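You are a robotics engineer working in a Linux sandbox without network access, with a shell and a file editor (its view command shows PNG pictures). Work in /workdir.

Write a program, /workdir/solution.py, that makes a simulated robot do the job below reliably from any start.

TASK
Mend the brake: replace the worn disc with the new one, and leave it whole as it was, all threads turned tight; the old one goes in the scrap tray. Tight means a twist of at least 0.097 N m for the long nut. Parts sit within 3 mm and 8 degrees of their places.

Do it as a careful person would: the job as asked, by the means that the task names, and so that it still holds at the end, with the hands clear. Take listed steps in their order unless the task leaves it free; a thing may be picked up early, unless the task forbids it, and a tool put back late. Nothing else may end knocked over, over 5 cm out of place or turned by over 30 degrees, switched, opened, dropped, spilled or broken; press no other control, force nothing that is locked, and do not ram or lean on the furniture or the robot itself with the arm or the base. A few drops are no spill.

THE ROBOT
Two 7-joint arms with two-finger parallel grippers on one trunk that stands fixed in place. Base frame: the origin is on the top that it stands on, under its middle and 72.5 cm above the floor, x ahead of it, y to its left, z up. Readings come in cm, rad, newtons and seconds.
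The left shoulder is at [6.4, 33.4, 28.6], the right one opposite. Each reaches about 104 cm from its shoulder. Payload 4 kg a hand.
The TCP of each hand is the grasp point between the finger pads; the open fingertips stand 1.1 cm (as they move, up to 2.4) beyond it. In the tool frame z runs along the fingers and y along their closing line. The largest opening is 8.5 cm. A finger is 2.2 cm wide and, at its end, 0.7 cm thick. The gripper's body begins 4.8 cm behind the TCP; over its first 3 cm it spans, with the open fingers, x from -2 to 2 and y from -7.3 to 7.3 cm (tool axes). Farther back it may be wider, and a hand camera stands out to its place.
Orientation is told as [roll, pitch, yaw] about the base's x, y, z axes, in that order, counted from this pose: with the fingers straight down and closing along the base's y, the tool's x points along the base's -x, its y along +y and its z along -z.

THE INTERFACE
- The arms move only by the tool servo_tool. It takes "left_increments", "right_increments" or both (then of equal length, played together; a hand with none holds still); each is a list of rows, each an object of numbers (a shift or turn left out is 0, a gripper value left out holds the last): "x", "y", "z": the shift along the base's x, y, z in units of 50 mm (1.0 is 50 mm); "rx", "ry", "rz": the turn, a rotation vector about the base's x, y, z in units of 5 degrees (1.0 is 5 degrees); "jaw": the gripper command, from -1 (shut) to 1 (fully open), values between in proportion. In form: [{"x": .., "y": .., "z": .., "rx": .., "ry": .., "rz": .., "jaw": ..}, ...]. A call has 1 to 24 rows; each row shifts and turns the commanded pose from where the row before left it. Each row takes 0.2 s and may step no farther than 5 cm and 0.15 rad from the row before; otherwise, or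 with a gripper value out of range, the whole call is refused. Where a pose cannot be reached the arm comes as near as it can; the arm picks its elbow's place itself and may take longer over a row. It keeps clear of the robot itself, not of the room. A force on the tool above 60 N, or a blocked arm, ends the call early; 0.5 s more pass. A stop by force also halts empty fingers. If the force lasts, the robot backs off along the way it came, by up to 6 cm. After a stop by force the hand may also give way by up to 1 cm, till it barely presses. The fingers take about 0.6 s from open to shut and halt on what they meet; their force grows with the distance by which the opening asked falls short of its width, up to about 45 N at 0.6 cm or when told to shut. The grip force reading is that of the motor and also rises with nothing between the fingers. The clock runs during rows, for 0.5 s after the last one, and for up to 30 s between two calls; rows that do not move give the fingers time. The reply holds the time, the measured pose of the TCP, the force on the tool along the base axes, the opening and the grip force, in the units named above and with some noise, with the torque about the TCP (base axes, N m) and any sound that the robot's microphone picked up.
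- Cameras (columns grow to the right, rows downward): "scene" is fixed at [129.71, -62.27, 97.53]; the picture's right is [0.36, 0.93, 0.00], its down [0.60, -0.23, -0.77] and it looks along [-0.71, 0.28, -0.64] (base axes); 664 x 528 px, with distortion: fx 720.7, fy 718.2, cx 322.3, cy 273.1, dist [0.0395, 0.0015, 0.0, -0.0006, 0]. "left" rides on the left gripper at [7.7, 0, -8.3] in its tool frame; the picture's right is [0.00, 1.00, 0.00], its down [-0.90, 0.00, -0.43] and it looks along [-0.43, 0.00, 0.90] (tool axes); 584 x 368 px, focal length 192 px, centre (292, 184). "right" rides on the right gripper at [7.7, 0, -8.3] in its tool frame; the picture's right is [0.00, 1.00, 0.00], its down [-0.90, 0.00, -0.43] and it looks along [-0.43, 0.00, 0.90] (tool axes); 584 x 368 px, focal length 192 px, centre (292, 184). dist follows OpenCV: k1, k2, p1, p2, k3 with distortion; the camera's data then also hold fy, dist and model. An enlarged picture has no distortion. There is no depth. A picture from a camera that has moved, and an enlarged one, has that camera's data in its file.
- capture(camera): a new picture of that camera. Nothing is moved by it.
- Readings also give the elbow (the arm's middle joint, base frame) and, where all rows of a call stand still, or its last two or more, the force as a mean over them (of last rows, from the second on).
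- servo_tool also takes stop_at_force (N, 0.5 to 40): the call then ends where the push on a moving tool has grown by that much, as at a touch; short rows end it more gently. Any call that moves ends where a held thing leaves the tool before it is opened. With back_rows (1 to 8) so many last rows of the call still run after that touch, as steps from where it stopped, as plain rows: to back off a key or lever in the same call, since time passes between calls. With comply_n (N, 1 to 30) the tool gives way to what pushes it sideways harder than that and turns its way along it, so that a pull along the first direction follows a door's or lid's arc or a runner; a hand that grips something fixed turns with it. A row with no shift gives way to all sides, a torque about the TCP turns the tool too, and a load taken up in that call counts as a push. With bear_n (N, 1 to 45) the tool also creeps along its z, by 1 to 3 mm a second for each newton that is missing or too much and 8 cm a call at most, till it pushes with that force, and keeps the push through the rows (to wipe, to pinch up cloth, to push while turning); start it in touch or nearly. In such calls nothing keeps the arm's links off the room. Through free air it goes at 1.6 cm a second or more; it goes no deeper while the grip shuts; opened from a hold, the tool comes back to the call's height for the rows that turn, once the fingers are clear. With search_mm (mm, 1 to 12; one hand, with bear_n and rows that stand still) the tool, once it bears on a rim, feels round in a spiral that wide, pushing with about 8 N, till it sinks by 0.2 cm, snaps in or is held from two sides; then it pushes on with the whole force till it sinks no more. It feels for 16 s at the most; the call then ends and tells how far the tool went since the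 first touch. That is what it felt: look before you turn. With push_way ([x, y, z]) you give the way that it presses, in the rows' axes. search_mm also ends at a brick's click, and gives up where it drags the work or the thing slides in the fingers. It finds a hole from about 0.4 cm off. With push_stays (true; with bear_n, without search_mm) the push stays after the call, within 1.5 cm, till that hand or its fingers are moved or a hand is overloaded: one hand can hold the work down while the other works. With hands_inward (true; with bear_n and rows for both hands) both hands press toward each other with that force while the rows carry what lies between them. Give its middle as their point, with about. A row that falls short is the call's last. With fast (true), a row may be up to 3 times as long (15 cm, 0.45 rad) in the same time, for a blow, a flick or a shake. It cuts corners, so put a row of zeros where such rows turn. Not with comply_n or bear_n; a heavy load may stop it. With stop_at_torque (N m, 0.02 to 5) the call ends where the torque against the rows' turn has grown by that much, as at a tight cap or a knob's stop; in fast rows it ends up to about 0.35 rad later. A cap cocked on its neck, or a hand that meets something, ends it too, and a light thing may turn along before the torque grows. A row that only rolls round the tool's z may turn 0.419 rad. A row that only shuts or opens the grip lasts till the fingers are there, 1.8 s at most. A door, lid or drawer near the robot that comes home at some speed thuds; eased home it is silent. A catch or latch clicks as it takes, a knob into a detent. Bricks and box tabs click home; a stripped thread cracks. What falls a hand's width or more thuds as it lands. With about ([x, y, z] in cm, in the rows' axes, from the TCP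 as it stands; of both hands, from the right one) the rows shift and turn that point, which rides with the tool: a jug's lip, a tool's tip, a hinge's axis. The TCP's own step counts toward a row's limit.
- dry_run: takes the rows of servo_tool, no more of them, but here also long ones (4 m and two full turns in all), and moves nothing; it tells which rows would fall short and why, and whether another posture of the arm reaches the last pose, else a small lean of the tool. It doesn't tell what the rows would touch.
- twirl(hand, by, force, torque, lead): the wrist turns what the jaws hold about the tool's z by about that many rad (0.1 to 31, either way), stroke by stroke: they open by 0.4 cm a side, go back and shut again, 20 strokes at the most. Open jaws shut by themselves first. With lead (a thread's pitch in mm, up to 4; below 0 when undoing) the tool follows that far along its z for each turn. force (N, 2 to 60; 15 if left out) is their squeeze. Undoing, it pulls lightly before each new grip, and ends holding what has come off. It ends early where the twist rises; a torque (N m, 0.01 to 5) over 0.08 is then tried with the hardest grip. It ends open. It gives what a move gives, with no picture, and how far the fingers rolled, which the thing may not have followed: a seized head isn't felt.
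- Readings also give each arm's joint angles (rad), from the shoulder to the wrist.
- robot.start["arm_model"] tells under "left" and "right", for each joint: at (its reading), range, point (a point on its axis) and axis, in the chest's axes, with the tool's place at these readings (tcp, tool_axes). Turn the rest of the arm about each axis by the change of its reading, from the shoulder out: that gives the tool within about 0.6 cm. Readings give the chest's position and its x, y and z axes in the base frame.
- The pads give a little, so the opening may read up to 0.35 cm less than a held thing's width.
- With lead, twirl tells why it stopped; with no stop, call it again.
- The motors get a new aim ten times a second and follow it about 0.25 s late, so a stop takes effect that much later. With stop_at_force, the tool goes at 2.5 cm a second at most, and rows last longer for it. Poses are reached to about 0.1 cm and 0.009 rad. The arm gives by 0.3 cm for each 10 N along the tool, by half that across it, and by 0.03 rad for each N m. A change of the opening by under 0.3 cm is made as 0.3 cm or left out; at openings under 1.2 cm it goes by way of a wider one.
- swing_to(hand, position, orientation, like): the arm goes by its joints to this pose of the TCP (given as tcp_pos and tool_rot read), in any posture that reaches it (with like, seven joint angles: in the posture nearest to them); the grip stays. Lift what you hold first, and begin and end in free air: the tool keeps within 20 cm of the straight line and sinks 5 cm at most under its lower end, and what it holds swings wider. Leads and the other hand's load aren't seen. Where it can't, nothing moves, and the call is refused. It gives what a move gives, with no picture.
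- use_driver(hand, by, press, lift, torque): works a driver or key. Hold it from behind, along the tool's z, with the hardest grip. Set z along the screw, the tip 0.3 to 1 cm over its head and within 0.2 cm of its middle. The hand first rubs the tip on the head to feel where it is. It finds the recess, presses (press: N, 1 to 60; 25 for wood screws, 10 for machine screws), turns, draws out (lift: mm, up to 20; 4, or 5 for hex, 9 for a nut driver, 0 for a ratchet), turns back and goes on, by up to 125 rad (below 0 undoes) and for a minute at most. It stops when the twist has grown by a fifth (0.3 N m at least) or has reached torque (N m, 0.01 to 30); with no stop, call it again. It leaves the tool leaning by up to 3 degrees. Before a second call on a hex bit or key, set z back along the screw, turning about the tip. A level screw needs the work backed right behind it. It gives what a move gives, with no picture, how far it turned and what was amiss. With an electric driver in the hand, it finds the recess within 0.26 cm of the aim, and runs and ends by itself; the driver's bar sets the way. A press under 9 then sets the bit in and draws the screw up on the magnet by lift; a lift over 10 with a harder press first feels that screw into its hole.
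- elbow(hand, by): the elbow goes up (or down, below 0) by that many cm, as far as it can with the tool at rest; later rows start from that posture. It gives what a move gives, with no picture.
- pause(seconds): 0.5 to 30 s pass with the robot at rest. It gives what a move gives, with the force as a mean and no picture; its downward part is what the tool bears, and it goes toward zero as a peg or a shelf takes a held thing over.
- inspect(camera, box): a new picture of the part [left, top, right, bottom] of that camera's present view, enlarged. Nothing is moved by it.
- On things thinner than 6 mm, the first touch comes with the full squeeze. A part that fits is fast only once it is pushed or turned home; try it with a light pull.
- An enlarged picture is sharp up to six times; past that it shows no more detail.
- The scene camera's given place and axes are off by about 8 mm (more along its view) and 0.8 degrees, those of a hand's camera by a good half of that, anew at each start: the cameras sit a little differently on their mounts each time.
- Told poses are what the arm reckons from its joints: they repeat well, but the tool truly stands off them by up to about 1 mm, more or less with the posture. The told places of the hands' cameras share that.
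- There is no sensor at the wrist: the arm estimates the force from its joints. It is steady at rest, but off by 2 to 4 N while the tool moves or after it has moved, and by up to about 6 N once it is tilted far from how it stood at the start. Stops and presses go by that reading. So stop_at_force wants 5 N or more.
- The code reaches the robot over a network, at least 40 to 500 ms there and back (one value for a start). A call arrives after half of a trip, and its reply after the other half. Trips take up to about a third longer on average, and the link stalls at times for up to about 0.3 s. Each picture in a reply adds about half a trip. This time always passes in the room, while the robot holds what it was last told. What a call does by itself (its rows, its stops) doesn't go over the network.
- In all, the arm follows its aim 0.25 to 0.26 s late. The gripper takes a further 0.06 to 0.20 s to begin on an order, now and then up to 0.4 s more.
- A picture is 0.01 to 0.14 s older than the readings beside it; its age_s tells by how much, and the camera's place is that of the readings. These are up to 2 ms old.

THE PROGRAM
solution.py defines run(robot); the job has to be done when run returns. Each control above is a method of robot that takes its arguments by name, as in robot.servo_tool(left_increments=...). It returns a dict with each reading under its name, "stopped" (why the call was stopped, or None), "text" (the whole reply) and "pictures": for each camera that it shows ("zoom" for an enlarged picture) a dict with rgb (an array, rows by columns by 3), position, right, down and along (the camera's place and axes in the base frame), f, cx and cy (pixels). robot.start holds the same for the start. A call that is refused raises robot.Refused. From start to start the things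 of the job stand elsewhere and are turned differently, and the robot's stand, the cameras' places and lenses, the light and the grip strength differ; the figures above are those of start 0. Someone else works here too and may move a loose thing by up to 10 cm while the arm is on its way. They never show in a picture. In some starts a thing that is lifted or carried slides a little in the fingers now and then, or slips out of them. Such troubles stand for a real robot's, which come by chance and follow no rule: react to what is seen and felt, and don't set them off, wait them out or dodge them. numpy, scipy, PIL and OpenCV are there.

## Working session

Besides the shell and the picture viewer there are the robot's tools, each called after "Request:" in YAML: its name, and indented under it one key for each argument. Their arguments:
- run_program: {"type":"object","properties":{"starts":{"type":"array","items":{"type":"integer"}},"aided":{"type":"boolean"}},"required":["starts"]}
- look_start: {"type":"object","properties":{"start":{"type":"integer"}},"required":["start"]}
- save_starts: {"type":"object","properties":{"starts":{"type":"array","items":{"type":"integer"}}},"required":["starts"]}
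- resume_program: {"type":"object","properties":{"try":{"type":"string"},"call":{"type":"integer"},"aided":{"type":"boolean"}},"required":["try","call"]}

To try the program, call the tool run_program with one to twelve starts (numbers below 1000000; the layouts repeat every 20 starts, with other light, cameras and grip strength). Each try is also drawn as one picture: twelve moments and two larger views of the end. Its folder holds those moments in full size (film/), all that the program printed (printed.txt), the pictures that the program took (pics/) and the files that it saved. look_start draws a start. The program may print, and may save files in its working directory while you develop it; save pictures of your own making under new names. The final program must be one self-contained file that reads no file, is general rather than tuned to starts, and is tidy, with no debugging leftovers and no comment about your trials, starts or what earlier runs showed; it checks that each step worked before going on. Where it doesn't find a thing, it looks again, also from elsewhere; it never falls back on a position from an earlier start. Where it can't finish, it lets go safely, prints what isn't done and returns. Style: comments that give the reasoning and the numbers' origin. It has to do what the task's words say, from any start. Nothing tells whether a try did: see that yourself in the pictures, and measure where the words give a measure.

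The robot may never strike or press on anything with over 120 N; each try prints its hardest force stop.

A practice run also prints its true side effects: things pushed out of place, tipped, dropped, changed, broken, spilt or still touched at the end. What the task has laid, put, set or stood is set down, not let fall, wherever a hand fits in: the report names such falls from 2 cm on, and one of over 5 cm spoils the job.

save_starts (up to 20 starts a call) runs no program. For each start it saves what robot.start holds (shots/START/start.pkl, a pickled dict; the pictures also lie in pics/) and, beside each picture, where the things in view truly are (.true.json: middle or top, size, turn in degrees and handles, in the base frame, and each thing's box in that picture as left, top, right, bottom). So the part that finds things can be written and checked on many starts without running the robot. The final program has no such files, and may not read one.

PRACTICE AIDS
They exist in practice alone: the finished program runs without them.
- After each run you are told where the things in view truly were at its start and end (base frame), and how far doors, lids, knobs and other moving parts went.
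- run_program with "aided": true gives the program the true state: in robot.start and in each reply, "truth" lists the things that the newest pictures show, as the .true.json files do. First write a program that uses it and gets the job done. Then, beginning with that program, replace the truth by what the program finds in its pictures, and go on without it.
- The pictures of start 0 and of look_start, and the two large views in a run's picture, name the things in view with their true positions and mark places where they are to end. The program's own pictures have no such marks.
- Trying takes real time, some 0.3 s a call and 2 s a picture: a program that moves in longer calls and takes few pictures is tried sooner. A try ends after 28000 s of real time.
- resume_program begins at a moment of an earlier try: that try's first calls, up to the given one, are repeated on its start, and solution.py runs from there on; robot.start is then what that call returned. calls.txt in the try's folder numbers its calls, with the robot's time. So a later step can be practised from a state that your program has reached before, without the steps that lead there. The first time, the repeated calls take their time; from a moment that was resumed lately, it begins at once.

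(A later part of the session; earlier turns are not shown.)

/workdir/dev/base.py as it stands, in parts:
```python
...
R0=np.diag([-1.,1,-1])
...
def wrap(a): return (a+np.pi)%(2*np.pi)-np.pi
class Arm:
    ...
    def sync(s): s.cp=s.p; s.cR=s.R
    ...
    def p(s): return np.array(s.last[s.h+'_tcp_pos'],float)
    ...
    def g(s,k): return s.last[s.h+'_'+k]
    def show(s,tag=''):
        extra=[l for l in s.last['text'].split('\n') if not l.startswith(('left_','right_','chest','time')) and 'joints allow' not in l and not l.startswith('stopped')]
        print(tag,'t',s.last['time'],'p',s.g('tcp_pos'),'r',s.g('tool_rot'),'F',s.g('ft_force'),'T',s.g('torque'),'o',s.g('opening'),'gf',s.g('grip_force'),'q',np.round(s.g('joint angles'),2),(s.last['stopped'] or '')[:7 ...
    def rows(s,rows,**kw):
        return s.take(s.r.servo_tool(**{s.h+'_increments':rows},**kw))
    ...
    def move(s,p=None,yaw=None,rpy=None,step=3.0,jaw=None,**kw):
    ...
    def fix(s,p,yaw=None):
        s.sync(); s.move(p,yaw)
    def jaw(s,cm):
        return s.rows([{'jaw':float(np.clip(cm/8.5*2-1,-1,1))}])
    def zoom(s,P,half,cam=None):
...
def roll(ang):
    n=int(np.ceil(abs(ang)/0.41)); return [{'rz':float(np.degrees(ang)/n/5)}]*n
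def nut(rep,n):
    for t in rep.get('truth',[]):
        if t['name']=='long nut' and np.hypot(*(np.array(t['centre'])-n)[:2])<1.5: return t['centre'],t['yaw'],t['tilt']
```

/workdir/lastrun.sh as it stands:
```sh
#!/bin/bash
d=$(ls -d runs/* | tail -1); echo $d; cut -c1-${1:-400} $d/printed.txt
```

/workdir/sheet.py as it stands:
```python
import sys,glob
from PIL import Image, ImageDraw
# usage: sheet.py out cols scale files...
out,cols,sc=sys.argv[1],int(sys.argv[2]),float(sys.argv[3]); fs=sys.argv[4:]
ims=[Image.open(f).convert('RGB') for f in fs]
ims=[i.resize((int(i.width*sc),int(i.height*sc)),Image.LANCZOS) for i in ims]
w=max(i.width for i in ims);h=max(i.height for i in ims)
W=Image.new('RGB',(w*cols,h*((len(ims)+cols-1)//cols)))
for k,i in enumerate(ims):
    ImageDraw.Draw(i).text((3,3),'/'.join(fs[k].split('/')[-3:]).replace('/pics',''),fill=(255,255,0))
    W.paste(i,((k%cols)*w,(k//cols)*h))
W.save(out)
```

View /workdir/pics/a.png

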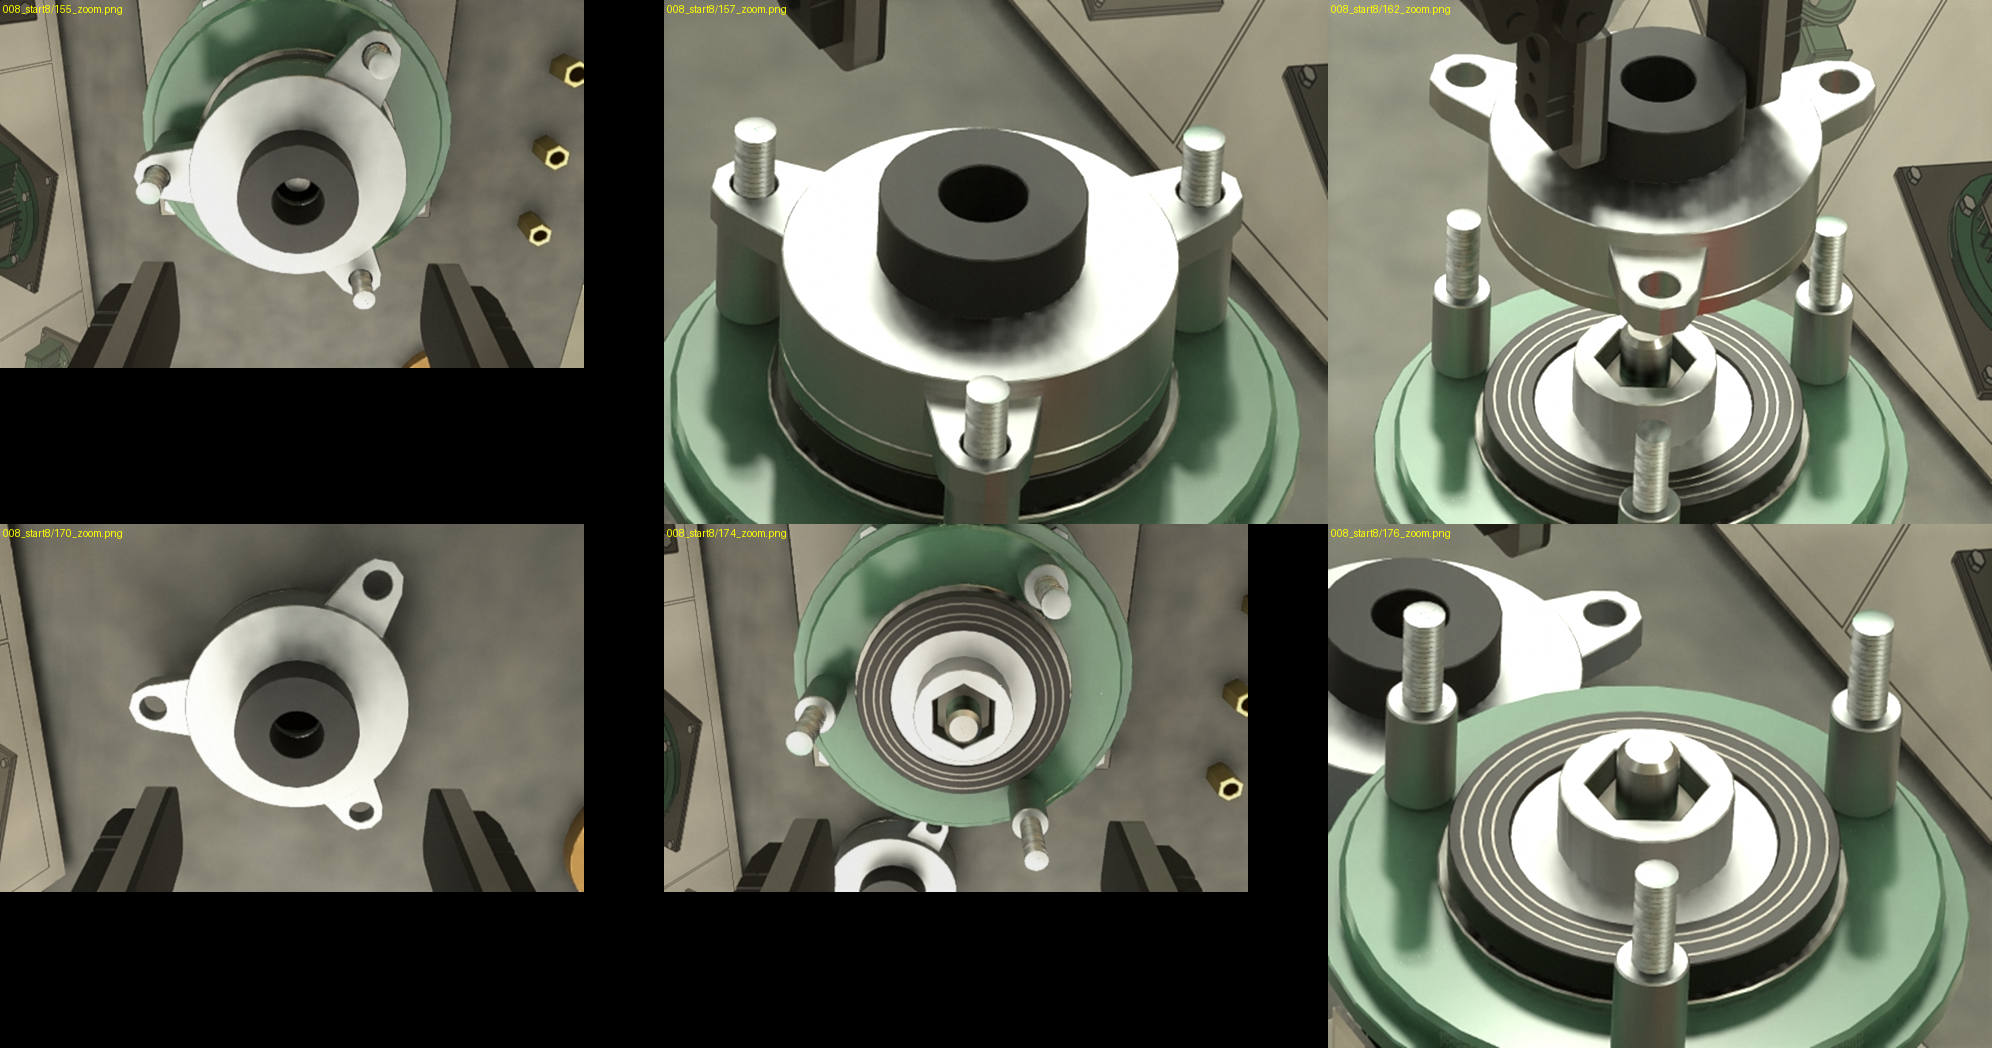

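```bash
cd /workdir; tail -1 runs/008*/calls.txt; cat > dev/e6.py <<'E'
def th(rep,name):
    for t in rep.get('truth',[]):
        if t['name']==name: return t['centre'],t['yaw'],t['tilt']
def run(robot):
    a=Arm(robot,'right')
    c=np.array([45,-18,0.]); Y=np.pi
    a.fix(c+[0,0,22],Y)
    a.move(c+[0,0,13.8],jaw=5); a.jaw(0); a.show('grip')
    a.zoom(c+[0,0,12],4)
    a.move(c+[0,0,19.5],step=0.6); a.show('lift'); a.zoom(c+[0,0,12],4,'scene')
    def probe(c,z0,z1,name,lst):
        for dx,dy,da in lst:
            P=c+[dx,dy,0]
            a.move(P+[0,0,z0],yaw=Y+np.radians(da)); a.fix(P+[0,0,z0],Y+np.radians(da))
            a.move(P+[0,0,z1],stop_at_force=6,step=0.2)
            print(name,dx,dy,da,'->',a.p-c,'%.1f'%np.degrees(wrap(a.g('tool_rot')[2]-Y)),a.g('ft_force'),th(a.last,name))
            a.move(a.p+[0,0,z0-a.p[2]],step=0.6)
    probe(c,17,13.2,'worn disc',[(0,0,0),(.08,0,0),(.15,0,0),(.25,0,0),(.4,0,0),(0,.1,0),(0,.2,0),(0,0,3),(0,0,6),(0,0,10),(0,0,0)])
    a.jaw(5); a.move(c+[0,0,24])
    q=np.array([29,-14,0])
    a.move(q+[0,0,24],jaw=6); a.move(q+[0,0,5.1]); a.jaw(0); a.move(q+[0,0,24]); a.move(c+[0,0,24]); a.move(c+[0,0,20.5]); a.zoom(c+[0,0,16],7)
    a.zoom(c+[0,0,12],4,'scene')
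    probe(c,19.5,15.8,'brake magnet',[(0,0,0),(.08,0,0),(.15,0,0),(.25,0,0),(0,.1,0),(0,.2,0),(0,0,1),(0,0,2),(0,0,3),(0,0,0)])
    a.move(c+[0,0,15.8],stop_at_force=6,step=0.2); a.jaw(6); a.move(c+[0,0,24])
    q=np.array([36,-33,0]);n=c+[4.33,-2.5,0]
    a.move(q+[0,0,24],jaw=2.5); a.move(q+[0,0,3.3]); a.jaw(0); a.move(q+[0,0,24]); a.move(n+[0,0,24]); a.move(n+[0,0,19]); a.zoom(n+[0,0,16.5],2.5)
    probe(n,19,16.8,'long nut',[(0,0,0),(.05,0,0),(.1,0,0),(.15,0,0),(.2,0,0),(.3,0,0),(0,.1,0),(0,.2,0),(0,0,0)])
    print(nut(a.last,n))
E
cat dev/base.py dev/e6.py > solution.py
```

```text
138 369.9 s inspect
```

Request:
resume_program:
  try: "008_start8"
  call: 138
  aided: true

```text
start 8: the program ran to its end; ended at 590 s after 151 calls; force stops 0; side effects: bk nut2 is still touched; picture: runs/009_start8/film.png
truly, at the start (base frame, cm): new disc middle [22.0, -29.5, 1.1], turned 73.0 degrees; brake hood middle [45.0, -18.0, 14.0], turned 0.0 degrees; scrap tray top [72.0, -16.4, 0.4], turned 12.0 degrees; leaflet middle [41.6, 4.9, 13.3], turned -3.0 degrees
truly, at the end (base frame, cm): new disc middle [22.0, -29.5, 1.1], turned 73.0 degrees; brake magnet middle [45.0, -16.9, 13.3], turned 0.0 degrees; long nut middle [46.0, -33.0, 1.0], turned -179.0 degrees; long nut middle [41.2, -33.0, 1.0], turned -180.0 degrees; long nut middle [49.4, -20.5, 16.9], turned -180.0 degrees; brake hood middle [60.0, -32.0, 4.3], turned 0.0 degrees; worn disc middle [45.0, -18.0, 11.6], turned 0.0 degrees; scrap tray top [72.0, -16.4, 0.4], turned 12.0 degrees; leaflet middle [41.6, 4.9, 13.3], turned -3.0 degrees; scrap tray middle [72.0, -16.4, 1.8], turned 12.0 degrees
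3.0], 0.0, 1)
worn disc 0.4 0 0 -> [ 0.38  0.   15.36] -0.1 [-2.0, 1.8, -0.8] ([45.4, -18.0, 13.2], 0.0, 1)
worn disc 0 0.1 0 -> [ 0.    0.04 15.04] 0.2 [-2.2, 0.3, -2.4] ([45.0, -18.0, 12.8], 0.0, 1)
worn disc 0 0.2 0 -> [ 0.02  0.07 15.12] -0.3 [-1.1, 0.9, -2.0] ([45.1, -17.9, 12.9], -1.0, 1)
worn disc 0 0 3 -> [-0.02 -0.01 15.05] 3.0 [-1.0, 0.4, -3.2] ([45.0, -18.0, 12.8], 3.0, 1)
worn disc 0 0 6 -> [-0.05 -0.05 15.11] 5.6 [-1.1, 2.6, 0.7] ([45.0, -18.0, 12.9], 5.0, 1)
worn disc 0 0 10 -> [-0.02  0.01 15.13] 10.2 [0.2, 2.2, -1.9] ([45.0, -18.0, 12.9], 10.0, 1)
worn disc 0 0 0 -> [-0.05 -0.02 13.76] -0.4 [-1.5, 1.1, 1.1] ([45.0, -18.0, 11.6], -1.0, 0)
brake magnet 0 0 0 -> [ 0.   -0.02 16.47] 0.1 [-0.6, 1.6, -6.9] ([45.0, -17.0, 13.3], 1.0, 0)
brake magnet 0.08 0 0 -> [ 0.12  0.03 18.4 ] 0.1 [-0.5, 0.6, -6.1] ([45.1, -17.0, 15.3], 0.0, 0)
brake magnet 0.15 0 0 -> [ 0.14 -0.01 18.45] 0.2 [-1.6, 1.4, -7.9] ([45.1, -17.0, 15.3], 1.0, 0)
brake magnet 0.25 0 0 -> [ 0.3   0.01 18.59] 0.2 [-2.3, 1.4, -7.5] ([45.3, -17.0, 15.4], 1.0, 0)
brake magnet 0 0.1 0 -> [ 0.06  0.06 18.39] -0.1 [-1.2, 0.7, -8.7] ([45.1, -16.9, 15.2], 0.0, 0)
brake magnet 0 0.2 0 -> [ 0.08  0.14 18.45] -0.1 [-1.5, -0.1, -7.4] ([45.1, -16.8, 15.3], 0.0, 0)
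brake magnet 0 0 1 -> [ 0.03 -0.04 18.44] 0.9 [-1.7, 3.3, -7.1] ([45.0, -17.0, 15.3], 1.0, 0)
brake magnet 0 0 2 -> [ 0.01  0.02 18.47] 1.7 [-0.9, 2.8, -7.2] ([45.0, -17.0, 15.3], 2.0, 0)
brake magnet 0 0 3 -> [ 0.08  0.   18.61] 3.2 [-1.6, 2.5, -6.7] ([45.0, -17.0, 15.5], 4.0, 0)
brake magnet 0 0 0 -> [-0.04  0.01 16.45] 0.1 [-1.5, 2.5, -6.4] ([45.0, -16.9, 13.3], 0.0, 0)
long nut 0 0 0 -> [-0.01 -0.01 17.39] -0.0 [0.0, 1.7, -0.5] ([46.0, -33.0, 1.0], -179.0, 0)
long nut 0.05 0 0 -> [ 0.03  0.03 17.83] -0.0 [-0.7, 2.1, -0.5] ([46.0, -33.0, 1.0], -179.0, 0)
long nut 0.1 0 0 -> [ 0.06  0.02 17.84] -0.0 [-0.7, 1.5, -0.9] ([46.0, -33.0, 1.0], -179.0, 0)
long nut 0.15 0 0 -> [ 0.07  0.01 17.85] -0.0 [-1.3, 2.0, -0.6] ([46.0, -33.0, 1.0], -179.0, 0)
long nut 0.2 0 0 -> [ 0.15 -0.03 17.87] -0.0 [-1.4, 2.3, -1.3] ([46.0, -33.0, 1.0], -179.0, 0)
long nut 0.3 0 0 -> [ 0.21 -0.03 17.98] -0.0 [-1.6, 3.1, -1.3] ([46.0, -33.0, 1.0], -179.0, 0)
long nut 0 0.1 0 -> [-0.02  0.01 17.77] -0.0 [-1.1, 0.4, -1.4] ([46.0, -33.0, 1.0], -179.0, 0)
long nut 0 0.2 0 -> [ 0.09  0.21 17.98] -0.0 [-1.2, 0.5, -0.1] ([46.0, -33.0, 1.0], -179.0, 0)
long nut 0 0 0 -> [-0.04  0.   17.39] 0.1 [0.4, 2.2, 0.1] ([46.0, -33.0, 1.0], -179.0, 0)
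([49.4, -20.5, 16.8], -180.0, 0)
```

```bash
cd /workdir; ./lastrun.sh 160| head -24; d=$(ls -d runs/* | tail -1); python3 sheet.py pics/a.png 3 0.9 $d/pics/*_zoom.png
```

```text
runs/009_start8
grip t 373.4 p [44.93, -18.03, 13.75] r [-0.004, 0.0, -3.138] F [-0.2, 1.4, 0.6] T [-0.23, -0.03, 0.04] o 3.4 gf 38.6 q [ 0.58  0.47  0.3   1.87 -0.18  0.83 -0.
lift t 376.6 p [44.99, -17.95, 19.51] r [-0.004, 0.002, -3.138] F [-0.3, 2.8, -2.9] T [-0.4, -0.02, -0.11] o 3.4 gf 38.9 q [ 0.6   0.38  0.32  1.78 -0.14  1.   
worn disc 0 0 0 -> [-0.04  0.03 13.77] -0.3 [-1.2, 1.3, -0.1] ([45.0, -18.0, 11.6], 0.0, 0)
worn disc 0.08 0 0 -> [ 0.04  0.01 15.12] 0.2 [-3.0, 0.2, -0.2] ([45.1, -18.0, 12.9], 0.0, 0)
worn disc 0.15 0 0 -> [ 0.05 -0.01 15.12] 0.3 [-1.3, 0.9, -1.8] ([45.1, -18.0, 12.9], 0.0, 1)
worn disc 0.25 0 0 -> [ 0.19  0.03 15.25] -0.2 [-2.7, 2.9, -2.1] ([45.2, -18.0, 13.0], 0.0, 1)
worn disc 0.4 0 0 -> [ 0.38  0.   15.36] -0.1 [-2.0, 1.8, -0.8] ([45.4, -18.0, 13.2], 0.0, 1)
worn disc 0 0.1 0 -> [ 0.    0.04 15.04] 0.2 [-2.2, 0.3, -2.4] ([45.0, -18.0, 12.8], 0.0, 1)
worn disc 0 0.2 0 -> [ 0.02  0.07 15.12] -0.3 [-1.1, 0.9, -2.0] ([45.1, -17.9, 12.9], -1.0, 1)
worn disc 0 0 3 -> [-0.02 -0.01 15.05] 3.0 [-1.0, 0.4, -3.2] ([45.0, -18.0, 12.8], 3.0, 1)
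worn disc 0 0 6 -> [-0.05 -0.05 15.11] 5.6 [-1.1, 2.6, 0.7] ([45.0, -18.0, 12.9], 5.0, 1)
worn disc 0 0 10 -> [-0.02  0.01 15.13] 10.2 [0.2, 2.2, -1.9] ([45.0, -18.0, 12.9], 10.0, 1)
worn disc 0 0 0 -> [-0.05 -0.02 13.76] -0.4 [-1.5, 1.1, 1.1] ([45.0, -18.0, 11.6], -1.0, 0)
brake magnet 0 0 0 -> [ 0.   -0.02 16.47] 0.1 [-0.6, 1.6, -6.9] ([45.0, -17.0, 13.3], 1.0, 0)
brake magnet 0.08 0 0 -> [ 0.12  0.03 18.4 ] 0.1 [-0.5, 0.6, -6.1] ([45.1, -17.0, 15.3], 0.0, 0)
brake magnet 0.15 0 0 -> [ 0.14 -0.01 18.45] 0.2 [-1.6, 1.4, -7.9] ([45.1, -17.0, 15.3], 1.0, 0)
brake magnet 0.25 0 0 -> [ 0.3   0.01 18.59] 0.2 [-2.3, 1.4, -7.5] ([45.3, -17.0, 15.4], 1.0, 0)
brake magnet 0 0.1 0 -> [ 0.06  0.06 18.39] -0.1 [-1.2, 0.7, -8.7] ([45.1, -16.9, 15.2], 0.0, 0)
brake magnet 0 0.2 0 -> [ 0.08  0.14 18.45] -0.1 [-1.5, -0.1, -7.4] ([45.1, -16.8, 15.3], 0.0, 0)
brake magnet 0 0 1 -> [ 0.03 -0.04 18.44] 0.9 [-1.7, 3.3, -7.1] ([45.0, -17.0, 15.3], 1.0, 0)
brake magnet 0 0 2 -> [ 0.01  0.02 18.47] 1.7 [-0.9, 2.8, -7.2] ([45.0, -17.0, 15.3], 2.0, 0)
brake magnet 0 0 3 -> [ 0.08  0.   18.61] 3.2 [-1.6, 2.5, -6.7] ([45.0, -17.0, 15.5], 4.0, 0)
brake magnet 0 0 0 -> [-0.04  0.01 16.45] 0.1 [-1.5, 2.5, -6.4] ([45.0, -16.9, 13.3], 0.0, 0)
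```

View /workdir/pics/a.png

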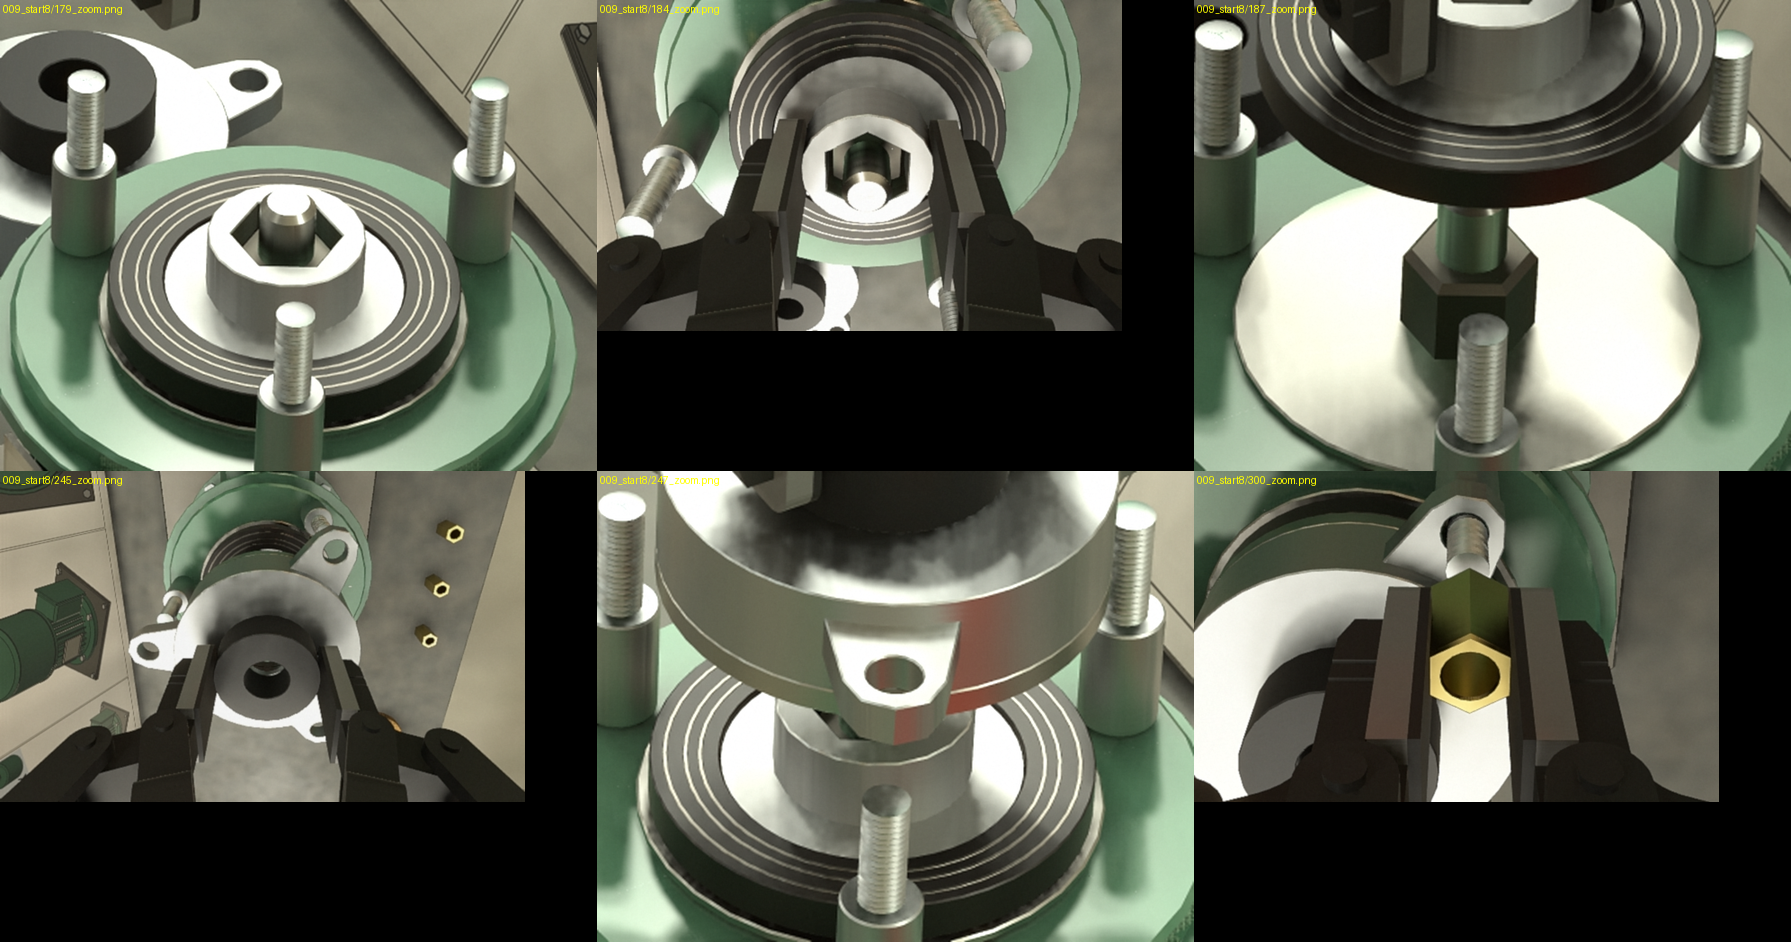

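```bash
cd /workdir; cat > dev/e7.py <<'E'
def th(rep,name):
    for t in rep.get('truth',[]):
        if t['name']==name and t['centre'][2]>8: return t['centre'],t['yaw'],t['tilt']
def run(robot):
    a=Arm(robot,'right')
    c=np.array([45,-18,0.]); Y=np.pi
    a.fix(c+[0,0,22],Y)
    a.move(c+[0,0,13.8],jaw=5); a.jaw(0)
    a.move(c+[0,0,17],step=0.6); robot.capture(camera='right')
    def probe(c,z0,z1,name,lst):
      for mode in ('comply','search','wiggle'):
        for dx,dy,da in lst:
            P=c+[dx,dy,0]
            a.move(P+[0,0,z0],yaw=Y+np.radians(da)); a.fix(P+[0,0,z0],Y+np.radians(da))
            a.move(P+[0,0,z1],stop_at_force=6,step=0.2); z=a.p[2]; t=a.last['time']
            if mode=='comply': a.rows([{}]*12,bear_n=10,comply_n=2)
            elif mode=='search': a.rows([{}]*2,bear_n=10,search_mm=4)
            else:
                k=np.arange(24); r=0.2*np.minimum(k/12,1); r[-1]=0; xy=np.c_[r*np.cos(k*np.pi/4),r*np.sin(k*np.pi/4)]; d=np.diff(np.r_[[[0,0]],xy],axis=0)
                a.rows([{'x':float(u/5),'y':float(v/5)} for u,v in d],bear_n=8)
            print(mode,name,dx,dy,da,'%.2f ->'%z,a.p-c,'%.1f'%np.degrees(wrap(a.g('tool_rot')[2]-Y)),a.g('ft_force'),th(a.last,name),'%.1fs'%(a.last['time']-t),(a.last['stopped'] or '')[:110])
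            a.sync(); a.move(a.p+[0,0,z0-a.p[2]],step=0.6)
      a.move(c+[0,0,z0],yaw=Y); a.fix(c+[0,0,z0],Y); a.move(c+[0,0,z1],stop_at_force=6,step=0.2)
      if a.p[2]>z1+0.8: a.rows([{}]*2,bear_n=10,search_mm=4); a.sync()
    probe(c,16.5,13.2,'worn disc',[(.12,0,0),(0,.25,0),(.1,.1,4)])
    a.jaw(5); a.move(c+[0,0,24],yaw=Y)
    q=np.array([29,-14,0])
    a.move(q+[0,0,24],jaw=6); a.move(q+[0,0,5.1]); a.jaw(0); a.move(q+[0,0,24]); a.move(c+[0,0,24]); a.move(c+[0,0,20.5]); robot.capture(camera='right')
    probe(c,19.5,15.8,'brake magnet',[(.12,0,0),(0,.25,0),(.1,.1,1.5)])
    a.jaw(6); a.move(c+[0,0,24],yaw=Y)
    q=np.array([36,-33,0]);n=c+[4.33,-2.5,0]
    a.move(q+[0,0,24],jaw=2.5); a.move(q+[0,0,3.3]); a.jaw(0); a.move(q+[0,0,24]); a.move(n+[0,0,24]); a.move(n+[0,0,19]); robot.capture(camera='right')
    probe(n,19,16.8,'long nut',[(.12,0,0),(0,.25,0),(-.25,.2,0)])
E
cat dev/base.py dev/e7.py > solution.py
```

```text
(no output)
```

Request:
resume_program:
  try: "008_start8"
  call: 138
  aided: true

```text
start 8: the program ran to its end; ended at 729 s after 167 calls; force stops 0; side effects: bk nut2 is still touched; picture: runs/010_start8/film.png
truly, at the start (base frame, cm): new disc middle [22.0, -29.5, 1.1], turned 73.0 degrees; brake hood middle [45.0, -18.0, 14.0], turned 0.0 degrees; scrap tray top [72.0, -16.4, 0.4], turned 12.0 degrees; leaflet middle [41.6, 4.9, 13.3], turned -3.0 degrees
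truly, at the end (base frame, cm): new disc middle [22.0, -29.5, 1.1], turned 73.0 degrees; brake magnet middle [45.0, -17.0, 13.3], turned -1.0 degrees; long nut middle [46.0, -33.0, 1.0], turned -179.0 degrees; long nut middle [41.2, -33.0, 1.0], turned -180.0 degrees; long nut middle [49.3, -20.5, 15.1], turned -180.0 degrees; brake hood middle [60.0, -32.0, 4.3], turned 0.0 degrees; worn disc middle [45.0, -18.0, 11.6], turned -2.0 degrees; scrap tray top [72.0, -16.4, 0.4], turned 12.0 degrees; leaflet middle [41.6, 4.9, 13.3], turned -3.0 degrees; scrap tray middle [72.0, -16.4, 1.8], turned 12.0 degrees
.1 1.5 18.50 -> [ 0.06  0.17 18.41] 1.4 [-2.1, 3.9, 4.0] ([45.1, -16.9, 15.3], 2.0, 1) 3.1s 
search brake magnet 0.12 0 0 18.38 -> [ 0.03  0.   16.36] -0.3 [-0.7, 1.6, -7.5] ([45.1, -17.0, 13.3], 0.0, 0) 3.0s stopped in row 2 (right hand): it sank and bears again, or is held from two sides; the commanded pose is now t
search brake magnet 0 0.25 0 18.38 -> [-0.12  0.08 16.33] -0.2 [-1.6, 2.5, -6.6] ([45.0, -16.9, 13.3], 0.0, 0) 3.5s stopped in row 2 (right hand): it sank and bears again, or is held from two sides; the commanded pose is now t
search brake magnet 0.1 0.1 1.5 18.48 -> [-0.03  0.02 16.33] -0.1 [-0.5, 1.9, -6.2] ([45.0, -16.9, 13.3], 0.0, 0) 4.7s stopped in row 2 (right hand): it sank and bears again, or is held from two sides; the commanded pose is now t
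wiggle brake magnet 0.12 0 0 18.37 -> [ 0.03 -0.03 16.33] 0.1 [-6.5, 1.7, 2.4] ([45.1, -17.0, 13.3], 0.0, 0) 5.4s 
wiggle brake magnet 0 0.25 0 18.33 -> [-0.02  0.07 16.31] -0.2 [-3.1, -2.6, 2.6] ([45.0, -16.9, 13.3], 0.0, 0) 5.5s 
wiggle brake magnet 0.1 0.1 1.5 18.44 -> [ 0.06  0.02 16.38] 1.6 [-2.6, 1.3, -6.2] ([45.1, -17.0, 13.4], 0.0, 1) 5.5s 
comply long nut 0.12 0 0 17.84 -> [-0.06  0.   17.35] -0.1 [-2.9, 1.7, 9.5] ([49.3, -20.5, 15.1], -180.0, 0) 3.1s 
comply long nut 0 0.25 0 17.78 -> [-0.06  0.01 17.34] 0.3 [-2.5, 0.8, 9.8] ([49.3, -20.5, 15.1], -179.0, 0) 3.1s 
comply long nut -0.25 0.2 0 17.95 -> [-0.19  0.26 17.92] 0.1 [-1.7, 0.8, 10.3] ([49.2, -20.3, 15.7], -179.0, 1) 3.1s 
search long nut 0.12 0 0 17.80 -> [-0.03  0.02 17.31] -0.3 [-0.8, 0.2, -0.4] ([49.3, -20.5, 15.1], -180.0, 0) 7.5s stopped in row 2 (right hand): it sank and bears again, or is held from two sides; the commanded pose is now t
search long nut 0 0.25 0 17.92 -> [-0.03 -0.02 17.31] 0.2 [-1.4, 1.4, -0.6] ([49.3, -20.5, 15.1], -179.0, 0) 4.4s stopped in row 2 (right hand): it sank and bears again, or is held from two sides; the commanded pose is now t
search long nut -0.25 0.2 0 17.92 -> [-0.08  0.   17.32] -0.4 [-1.9, 2.3, 0.2] ([49.3, -20.5, 15.1], -180.0, 0) 3.1s stopped in row 2 (right hand): it sank and bears again, or is held from two sides; the commanded pose is now t
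wiggle long nut 0.12 0 0 17.79 -> [-0.03  0.02 17.32] 0.1 [-6.8, 1.7, 9.1] ([49.3, -20.5, 15.1], -179.0, 0) 5.4s 
wiggle long nut 0 0.25 0 17.93 -> [ 0.06  0.29 17.9 ] -0.2 [-3.7, 2.6, 8.5] ([49.5, -20.2, 15.7], -180.0, 1) 5.4s 
wiggle long nut -0.25 0.2 0 17.77 -> [-0.07 -0.01 17.31] 0.2 [1.1, -0.6, 9.1] ([49.3, -20.5, 15.1], -179.0, 0) 5.5s
```

```bash
cd /workdir; ./lastrun.sh 230| head -19
```

```text
runs/010_start8
comply worn disc 0.12 0 0 15.16 -> [ 0.   -0.02 13.78] -0.1 [-1.5, 1.0, 8.2] ([45.0, -18.0, 11.6], 0.0, 0) 3.1s 
comply worn disc 0 0.25 0 15.29 -> [-0.04  0.06 13.77] 0.2 [-1.9, -1.0, 9.1] ([45.0, -18.0, 11.6], 0.0, 0) 3.1s 
comply worn disc 0.1 0.1 4 15.23 -> [ 0.05  0.01 14.52] 3.6 [-2.3, -0.3, 7.3] ([45.1, -18.0, 12.3], 3.0, 5) 3.1s 
search worn disc 0.12 0 0 14.02 -> [-0.02 -0.03 13.61] 1.2 [0.3, -1.2, 6.5] ([45.0, -18.0, 11.5], 0.0, 0) 17.7s 
search worn disc 0 0.25 0 14.97 -> [-0.01 -0.05 13.59] 0.5 [-1.0, 0.2, -1.2] ([45.0, -18.0, 11.6], -1.0, 0) 8.9s stopped in row 2 (right hand): it sank and bears again, or is held from two sides; the commanded pose is now t
search worn disc 0.1 0.1 4 14.94 -> [-0.01  0.02 13.6 ] 2.2 [1.0, 2.0, 4.5] ([45.0, -18.0, 11.5], 1.0, 0) 18.3s 
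wiggle worn disc 0.12 0 0 13.62 -> [ 0.05 -0.03 13.61] -0.1 [-5.5, 2.7, 8.2] ([45.0, -18.0, 11.5], -1.0, 0) 5.5s 
wiggle worn disc 0 0.25 0 14.99 -> [ 0.04  0.02 13.61] 0.1 [-4.8, -3.8, 5.8] ([45.0, -18.0, 11.5], -1.0, 0) 5.5s 
wiggle worn disc 0.1 0.1 4 13.62 -> [ 0.02  0.01 13.6 ] 4.2 [-5.7, -1.7, 8.8] ([45.0, -18.0, 11.5], 3.0, 0) 5.4s 
comply brake magnet 0.12 0 0 18.41 -> [-0.01 -0.01 16.38] -0.1 [0.0, 2.3, -0.7] ([45.1, -17.0, 13.3], 0.0, 0) 3.1s 
comply brake magnet 0 0.25 0 18.43 -> [-0.07  0.08 16.38] -0.2 [-1.8, 1.4, 2.7] ([45.0, -16.9, 13.3], 0.0, 0) 3.1s 
comply brake magnet 0.1 0.1 1.5 18.50 -> [ 0.06  0.17 18.41] 1.4 [-2.1, 3.9, 4.0] ([45.1, -16.9, 15.3], 2.0, 1) 3.1s 
search brake magnet 0.12 0 0 18.38 -> [ 0.03  0.   16.36] -0.3 [-0.7, 1.6, -7.5] ([45.1, -17.0, 13.3], 0.0, 0) 3.0s stopped in row 2 (right hand): it sank and bears again, or is held from two sides; the commanded pose is now t
search brake magnet 0 0.25 0 18.38 -> [-0.12  0.08 16.33] -0.2 [-1.6, 2.5, -6.6] ([45.0, -16.9, 13.3], 0.0, 0) 3.5s stopped in row 2 (right hand): it sank and bears again, or is held from two sides; the commanded pose is now t
search brake magnet 0.1 0.1 1.5 18.48 -> [-0.03  0.02 16.33] -0.1 [-0.5, 1.9, -6.2] ([45.0, -16.9, 13.3], 0.0, 0) 4.7s stopped in row 2 (right hand): it sank and bears again, or is held from two sides; the commanded pose is now t
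wiggle brake magnet 0.12 0 0 18.37 -> [ 0.03 -0.03 16.33] 0.1 [-6.5, 1.7, 2.4] ([45.1, -17.0, 13.3], 0.0, 0) 5.4s 
wiggle brake magnet 0 0.25 0 18.33 -> [-0.02  0.07 16.31] -0.2 [-3.1, -2.6, 2.6] ([45.0, -16.9, 13.3], 0.0, 0) 5.5s 
wiggle brake magnet 0.1 0.1 1.5 18.44 -> [ 0.06  0.02 16.38] 1.6 [-2.6, 1.3, -6.2] ([45.1, -17.0, 13.4], 0.0, 1) 5.5s 
```

```bash
cd /workdir; cat > dev/e8.py <<'E'
def run(robot):
    a=Arm(robot,'right'); out=[]
    def shot(name,P,half):
        R=a.R.as_matrix()@R0; o=a.p+R@[7.7,0,-8.3]; d=R.T@(np.array(P)-o)
        z=d@[-0.431,0,0.902]; u=292+192.4*d[1]/z; v=184+192.4*(d@[-0.902,0,-0.431])/z
        h=max(30,192.4*half/z); w=h*584/368
        r=robot.inspect(camera='right',box=[int(max(0,u-w)),int(max(0,v-h)),int(min(584,u+w)),int(min(368,v+h))])
        out.append((name,P,r['pictures']['zoom'],a.p,R))
    def around(name,P,half,hs,yaws):
        P=np.array(P,float)
        for y in yaws:
            for h,off in hs:
                a.move(P+[off*np.cos(y),off*np.sin(y),h],yaw=y); shot(name,P,half)
    a.move(jaw=8.5)
    Ys=np.radians([180,90,270])
    around('worn',[45,-18,12.5],6.5,[(7,0),(9,6)],Ys)
    a.move([45,-18,24],yaw=np.pi); a.move([60,-32,24])
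    around('hood',[60,-32,7],7,[(9,0),(14,6)],Ys)
    a.move([60,-32,24],yaw=np.pi); a.move([41,-33,24])
    around('nut',[41.2,-33,1.5],2,[(7,0),(11,5)],np.radians([90,140]))
    a.move([41,-33,24],yaw=np.pi); a.move([29,-14,24])
    around('magnet',[29,-14,2.5],6.5,[(15,0),(17,-5)],Ys[:2])
    a.move([29,-20,22],yaw=np.pi); a.move([30,-29.5,18]); shot('new',[22,-29.5,1.5],5)
    a.move([28,-29.5,14],yaw=2.2); shot('new',[22,-29.5,1.5],5)
    pickle.dump(out,open('dims.pkl','wb'))
E
cat dev/base.py dev/e8.py > solution.py
```

```text
(no output)
```

Request:
resume_program:
  try: "008_start8"
  call: 138

```text
start 8: the program ran to its end; ended at 439 s after 52 calls; force stops 0; side effects: none; picture: runs/011_start8/film.png
truly, at the start (base frame, cm): new disc middle [22.0, -29.5, 1.1], turned 73.0 degrees; brake hood middle [45.0, -18.0, 14.0], turned 0.0 degrees; scrap tray top [72.0, -16.4, 0.4], turned 12.0 degrees; leaflet middle [41.6, 4.9, 13.3], turned -3.0 degrees
truly, at the end (base frame, cm): new disc middle [22.0, -29.5, 1.1], turned 73.0 degrees; brake magnet middle [29.0, -12.9, 2.0], turned 0.0 degrees; long nut middle [46.0, -33.0, 1.0], turned -179.0 degrees; long nut middle [41.2, -33.0, 1.0], turned -180.0 degrees; long nut middle [36.0, -33.0, 1.0], turned 180.0 degrees; brake hood middle [60.0, -32.0, 4.3], turned 0.0 degrees; worn disc middle [45.0, -18.0, 11.6], turned 0.0 degrees; scrap tray top [72.0, -16.4, 0.4], turned 12.0 degrees; leaflet middle [41.6, 4.9, 13.3], turned -3.0 degrees
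```

```bash
cd /workdir; ./lastrun.sh 230| head -19; ls runs/011*/
```

```text
runs/011_start8
calls.txt
dims.pkl
film
film.png
pics
printed.txt
solution.py
```

```bash
cd /workdir; cat > dev/fitdims.py <<'E'
import pickle,numpy as np,cv2
from scipy.ndimage import map_coordinates, gaussian_filter
from scipy.optimize import least_squares
from scipy.spatial.transform import Rotation as Rot
np.set_printoptions(precision=3,suppress=True,linewidth=200)
D=pickle.load(open('runs/011_start8/dims.pkl','rb'))
def proj(c,P,cal):
    A=np.array([c['right'],c['down'],c['along']]); d=(P-c['position'])@A.T-cal[:3]; d=d@Rot.from_rotvec(cal[3:]/10).as_matrix()
    return d[...,:2]/d[...,2:]*c['f']+[c['cx']-.5,c['cy']-.5]
t=np.linspace(0,2*np.pi,61)[:-1]+0.03
def circ(x,y,z,r): return np.c_[x+r*np.cos(t),y+r*np.sin(t),z+0*t]
def hexa(x,y,z,af,a):
    k=np.repeat(np.arange(6),10); s=np.tile(np.linspace(-.4,.4,10),6)*af/3**.5; n=a+np.pi/6+k*np.pi/3
    return np.c_[x+af/2*np.cos(n)-s*np.sin(n),y+af/2*np.sin(n)+s*np.cos(n),z+0*s]
P=dict(wx=45,wy=-18,wa=0,lin_r=3.75,lin_z=0.85,in_r=2.5,hub_r=1.7,hex=1.98,stud_r=.38,stud_z=14.8,stud_R=5,col_r=.68,col_z=12.6,pin_r=.42,pin_z=13.3,
 hx=60,hy=-32,k_r=1.7,k2_r=1.9,k2_z=8.4,r1=5.55,z1=6.8,r2=6.05,z2=6.4,
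 nx=41.2,ny=-33,na=0,naf=1.28,nb=.44,nz=2.0,
 mx=29,my=-13.95,ma=0,bore=.85,b_r=3.75,b_z=2.4,h_r=.49,h_z=2.0,boss=2.0,boss_z=3.9)
keys=list(P)
def model(name,p):
    g=dict(zip(keys,p)); 
    class G: pass
    G=G();G.__dict__=g
    if name=='worn':
        c=(G.wx,G.wy); L=[circ(*c,10.5+G.lin_z,G.lin_r),circ(*c,10.5+G.lin_z,G.in_r),circ(*c,12.6,G.hub_r),hexa(*c,12.6,G.hex,G.wa),circ(*c,G.pin_z,G.pin_r)]
        for a in np.radians([90,210,330]): L+=[circ(c[0]+G.stud_R*np.cos(a),c[1]+G.stud_R*np.sin(a),z,r) for z,r in((G.stud_z,G.stud_r),(G.col_z,G.col_r))]
        return L
    if name=='hood': c=(G.hx,G.hy); return [circ(*c,8.6,G.k_r),circ(*c,G.k2_z,G.k2_r),circ(*c,G.z1,G.r1),circ(*c,G.z2,G.r2)]
    if name=='nut': return [circ(G.nx,G.ny,G.nz,G.nb),hexa(G.nx,G.ny,G.nz,G.naf,G.na)]
    if name=='magnet':
        c=(G.mx,G.my); return [circ(*c,G.boss_z,G.boss),circ(*c,G.boss_z,G.bore),circ(*c,G.b_z,G.b_r)]+[circ(c[0]+5*np.cos(a+G.ma),c[1]+5*np.sin(a+G.ma),G.h_z,G.h_r) for a in np.radians([90,210,330])]
    return []
x=np.r_[np.zeros(6),[P[k] for k in keys]]
import sys
x[:6]=eval(sys.argv[1]) if len(sys.argv)>1 else 0
x0=x.copy()
for rng in (.3,.2,.12,.08,.06,.05):
    obs=[]
    for name,_,c,_,_ in D:
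        L=model(name,x[6:])
        if not L: continue
        im=gaussian_filter(c['rgb'].astype(float)**.5,(1,1,0)); gy,gx=np.gradient(im,axis=(0,1))
        uv=np.concatenate([proj(c,l,x[:6]) for l in L]); tg=np.concatenate([np.where((np.arange(60)%10<9)[:,None],np.roll(proj(c,l,x[:6]),-1,0)-proj(c,l,x[:6]),proj(c,l,x[:6])-np.roll(proj(c,l,x[:6]),1,0)) for l in L])
        n=tg[:,::-1]*[1,-1]; n/=np.linalg.norm(n,axis=1)[:,None]
        k=rng*c['f']/np.linalg.norm(L[0].mean(0)-c['position']); s=np.linspace(-k,k,41)
        q=uv[:,None]+s[None,:,None]*n[:,None]
        g=np.sqrt(sum((map_coordinates(gx[...,i],[q[...,1],q[...,0]],order=1)*n[:,:1]+map_coordinates(gy[...,i],[q[...,1],q[...,0]],order=1)*n[:,1:])**2 for i in range(3)))
        j=(g*np.exp(-(s/k)**2)).argmax(1); ok=(g.max(1)>0.08)&(j>0)&(j<40)
        obs.append((name,c,q[np.arange(len(q)),j],n,ok))
    def res(x): return np.concatenate([((np.concatenate([proj(c,l,x[:6]) for l in model(name,x[6:])])-q)*n).sum(1)[ok] for name,c,q,n,ok in obs]+[(x-x0)*2])
    x=least_squares(res,x,loss='cauchy',f_scale=1.0,max_nfev=12).x; r=res(x); print(rng,np.median(abs(r)),x[:6])
print({k:round(float(v),3) for k,v in zip(keys,x[6:])})
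ims=[]
for name,_,c,_,_ in D:
    im=c['rgb'].copy()
    for l in model(name,x[6:]):
        for u,v in proj(c,l,x[:6]): cv2.circle(im,(int(round(u)),int(round(v))),1,(255,0,0),-1)
    ims.append(im[:,80:504])
sel=[0,1,6,7,12,13,16,17,20,21]
cv2.imwrite('pics/a.png',np.vstack([np.hstack([ims[i] for i in sel[:5]]),np.hstack([ims[i] for i in sel[5:]])])[...,::-1])
E
time python3 dev/fitdims.py
```

```text
0.3 1.7125384491732425 [-0.037 -0.277 -0.337 -0.152 -0.021  0.045]
0.2 1.0974685867518479 [-0.059 -0.358 -0.454 -0.195 -0.018  0.049]
0.12 0.7425650864844546 [-0.073 -0.394 -0.477 -0.212 -0.013  0.05 ]
0.08 0.5002962602428771 [-0.08  -0.415 -0.481 -0.221 -0.01   0.05 ]
0.06 0.3634251936026498 [-0.083 -0.43  -0.482 -0.227 -0.009  0.05 ]
0.05 0.2926679500754441 [-0.085 -0.442 -0.482 -0.232 -0.008  0.049]
{'wx': 45.036, 'wy': -18.026, 'wa': -0.016, 'lin_r': 3.66, 'lin_z': 0.791, 'in_r': 2.514, 'hub_r': 1.657, 'hex': 1.999, 'stud_r': 0.336, 'stud_z': 14.754, 'stud_R': 5.017, 'col_r': 0.615, 'col_z': 12.652, 'pin_r': 0.456, 'pin_z': 13.404, 'hx': 60.049, 'hy': -31.985, 'k_r': 1.736, 'k2_r': 1.848, 'k2_z': 8.365, 'r1': 5.56, 'z1': 6.967, 'r2': 6.027, 'z2': 6.423, 'nx': 41.179, 'ny': -32.983, 'na': -0.02, 'naf': 1.188, 'nb': 0.434, 'nz': 1.815, 'mx': 29.028, 'my': -13.952, 'ma': -0.016, 'bore': 0.815, 'b_r': 3.653, 'b_z': 2.939, 'h_r': 0.479, 'h_z': 2.319, 'boss': 1.913, 'boss_z': 4.263}
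real	0m11.986s
user	0m16.738s
sys	0m0.268s
```

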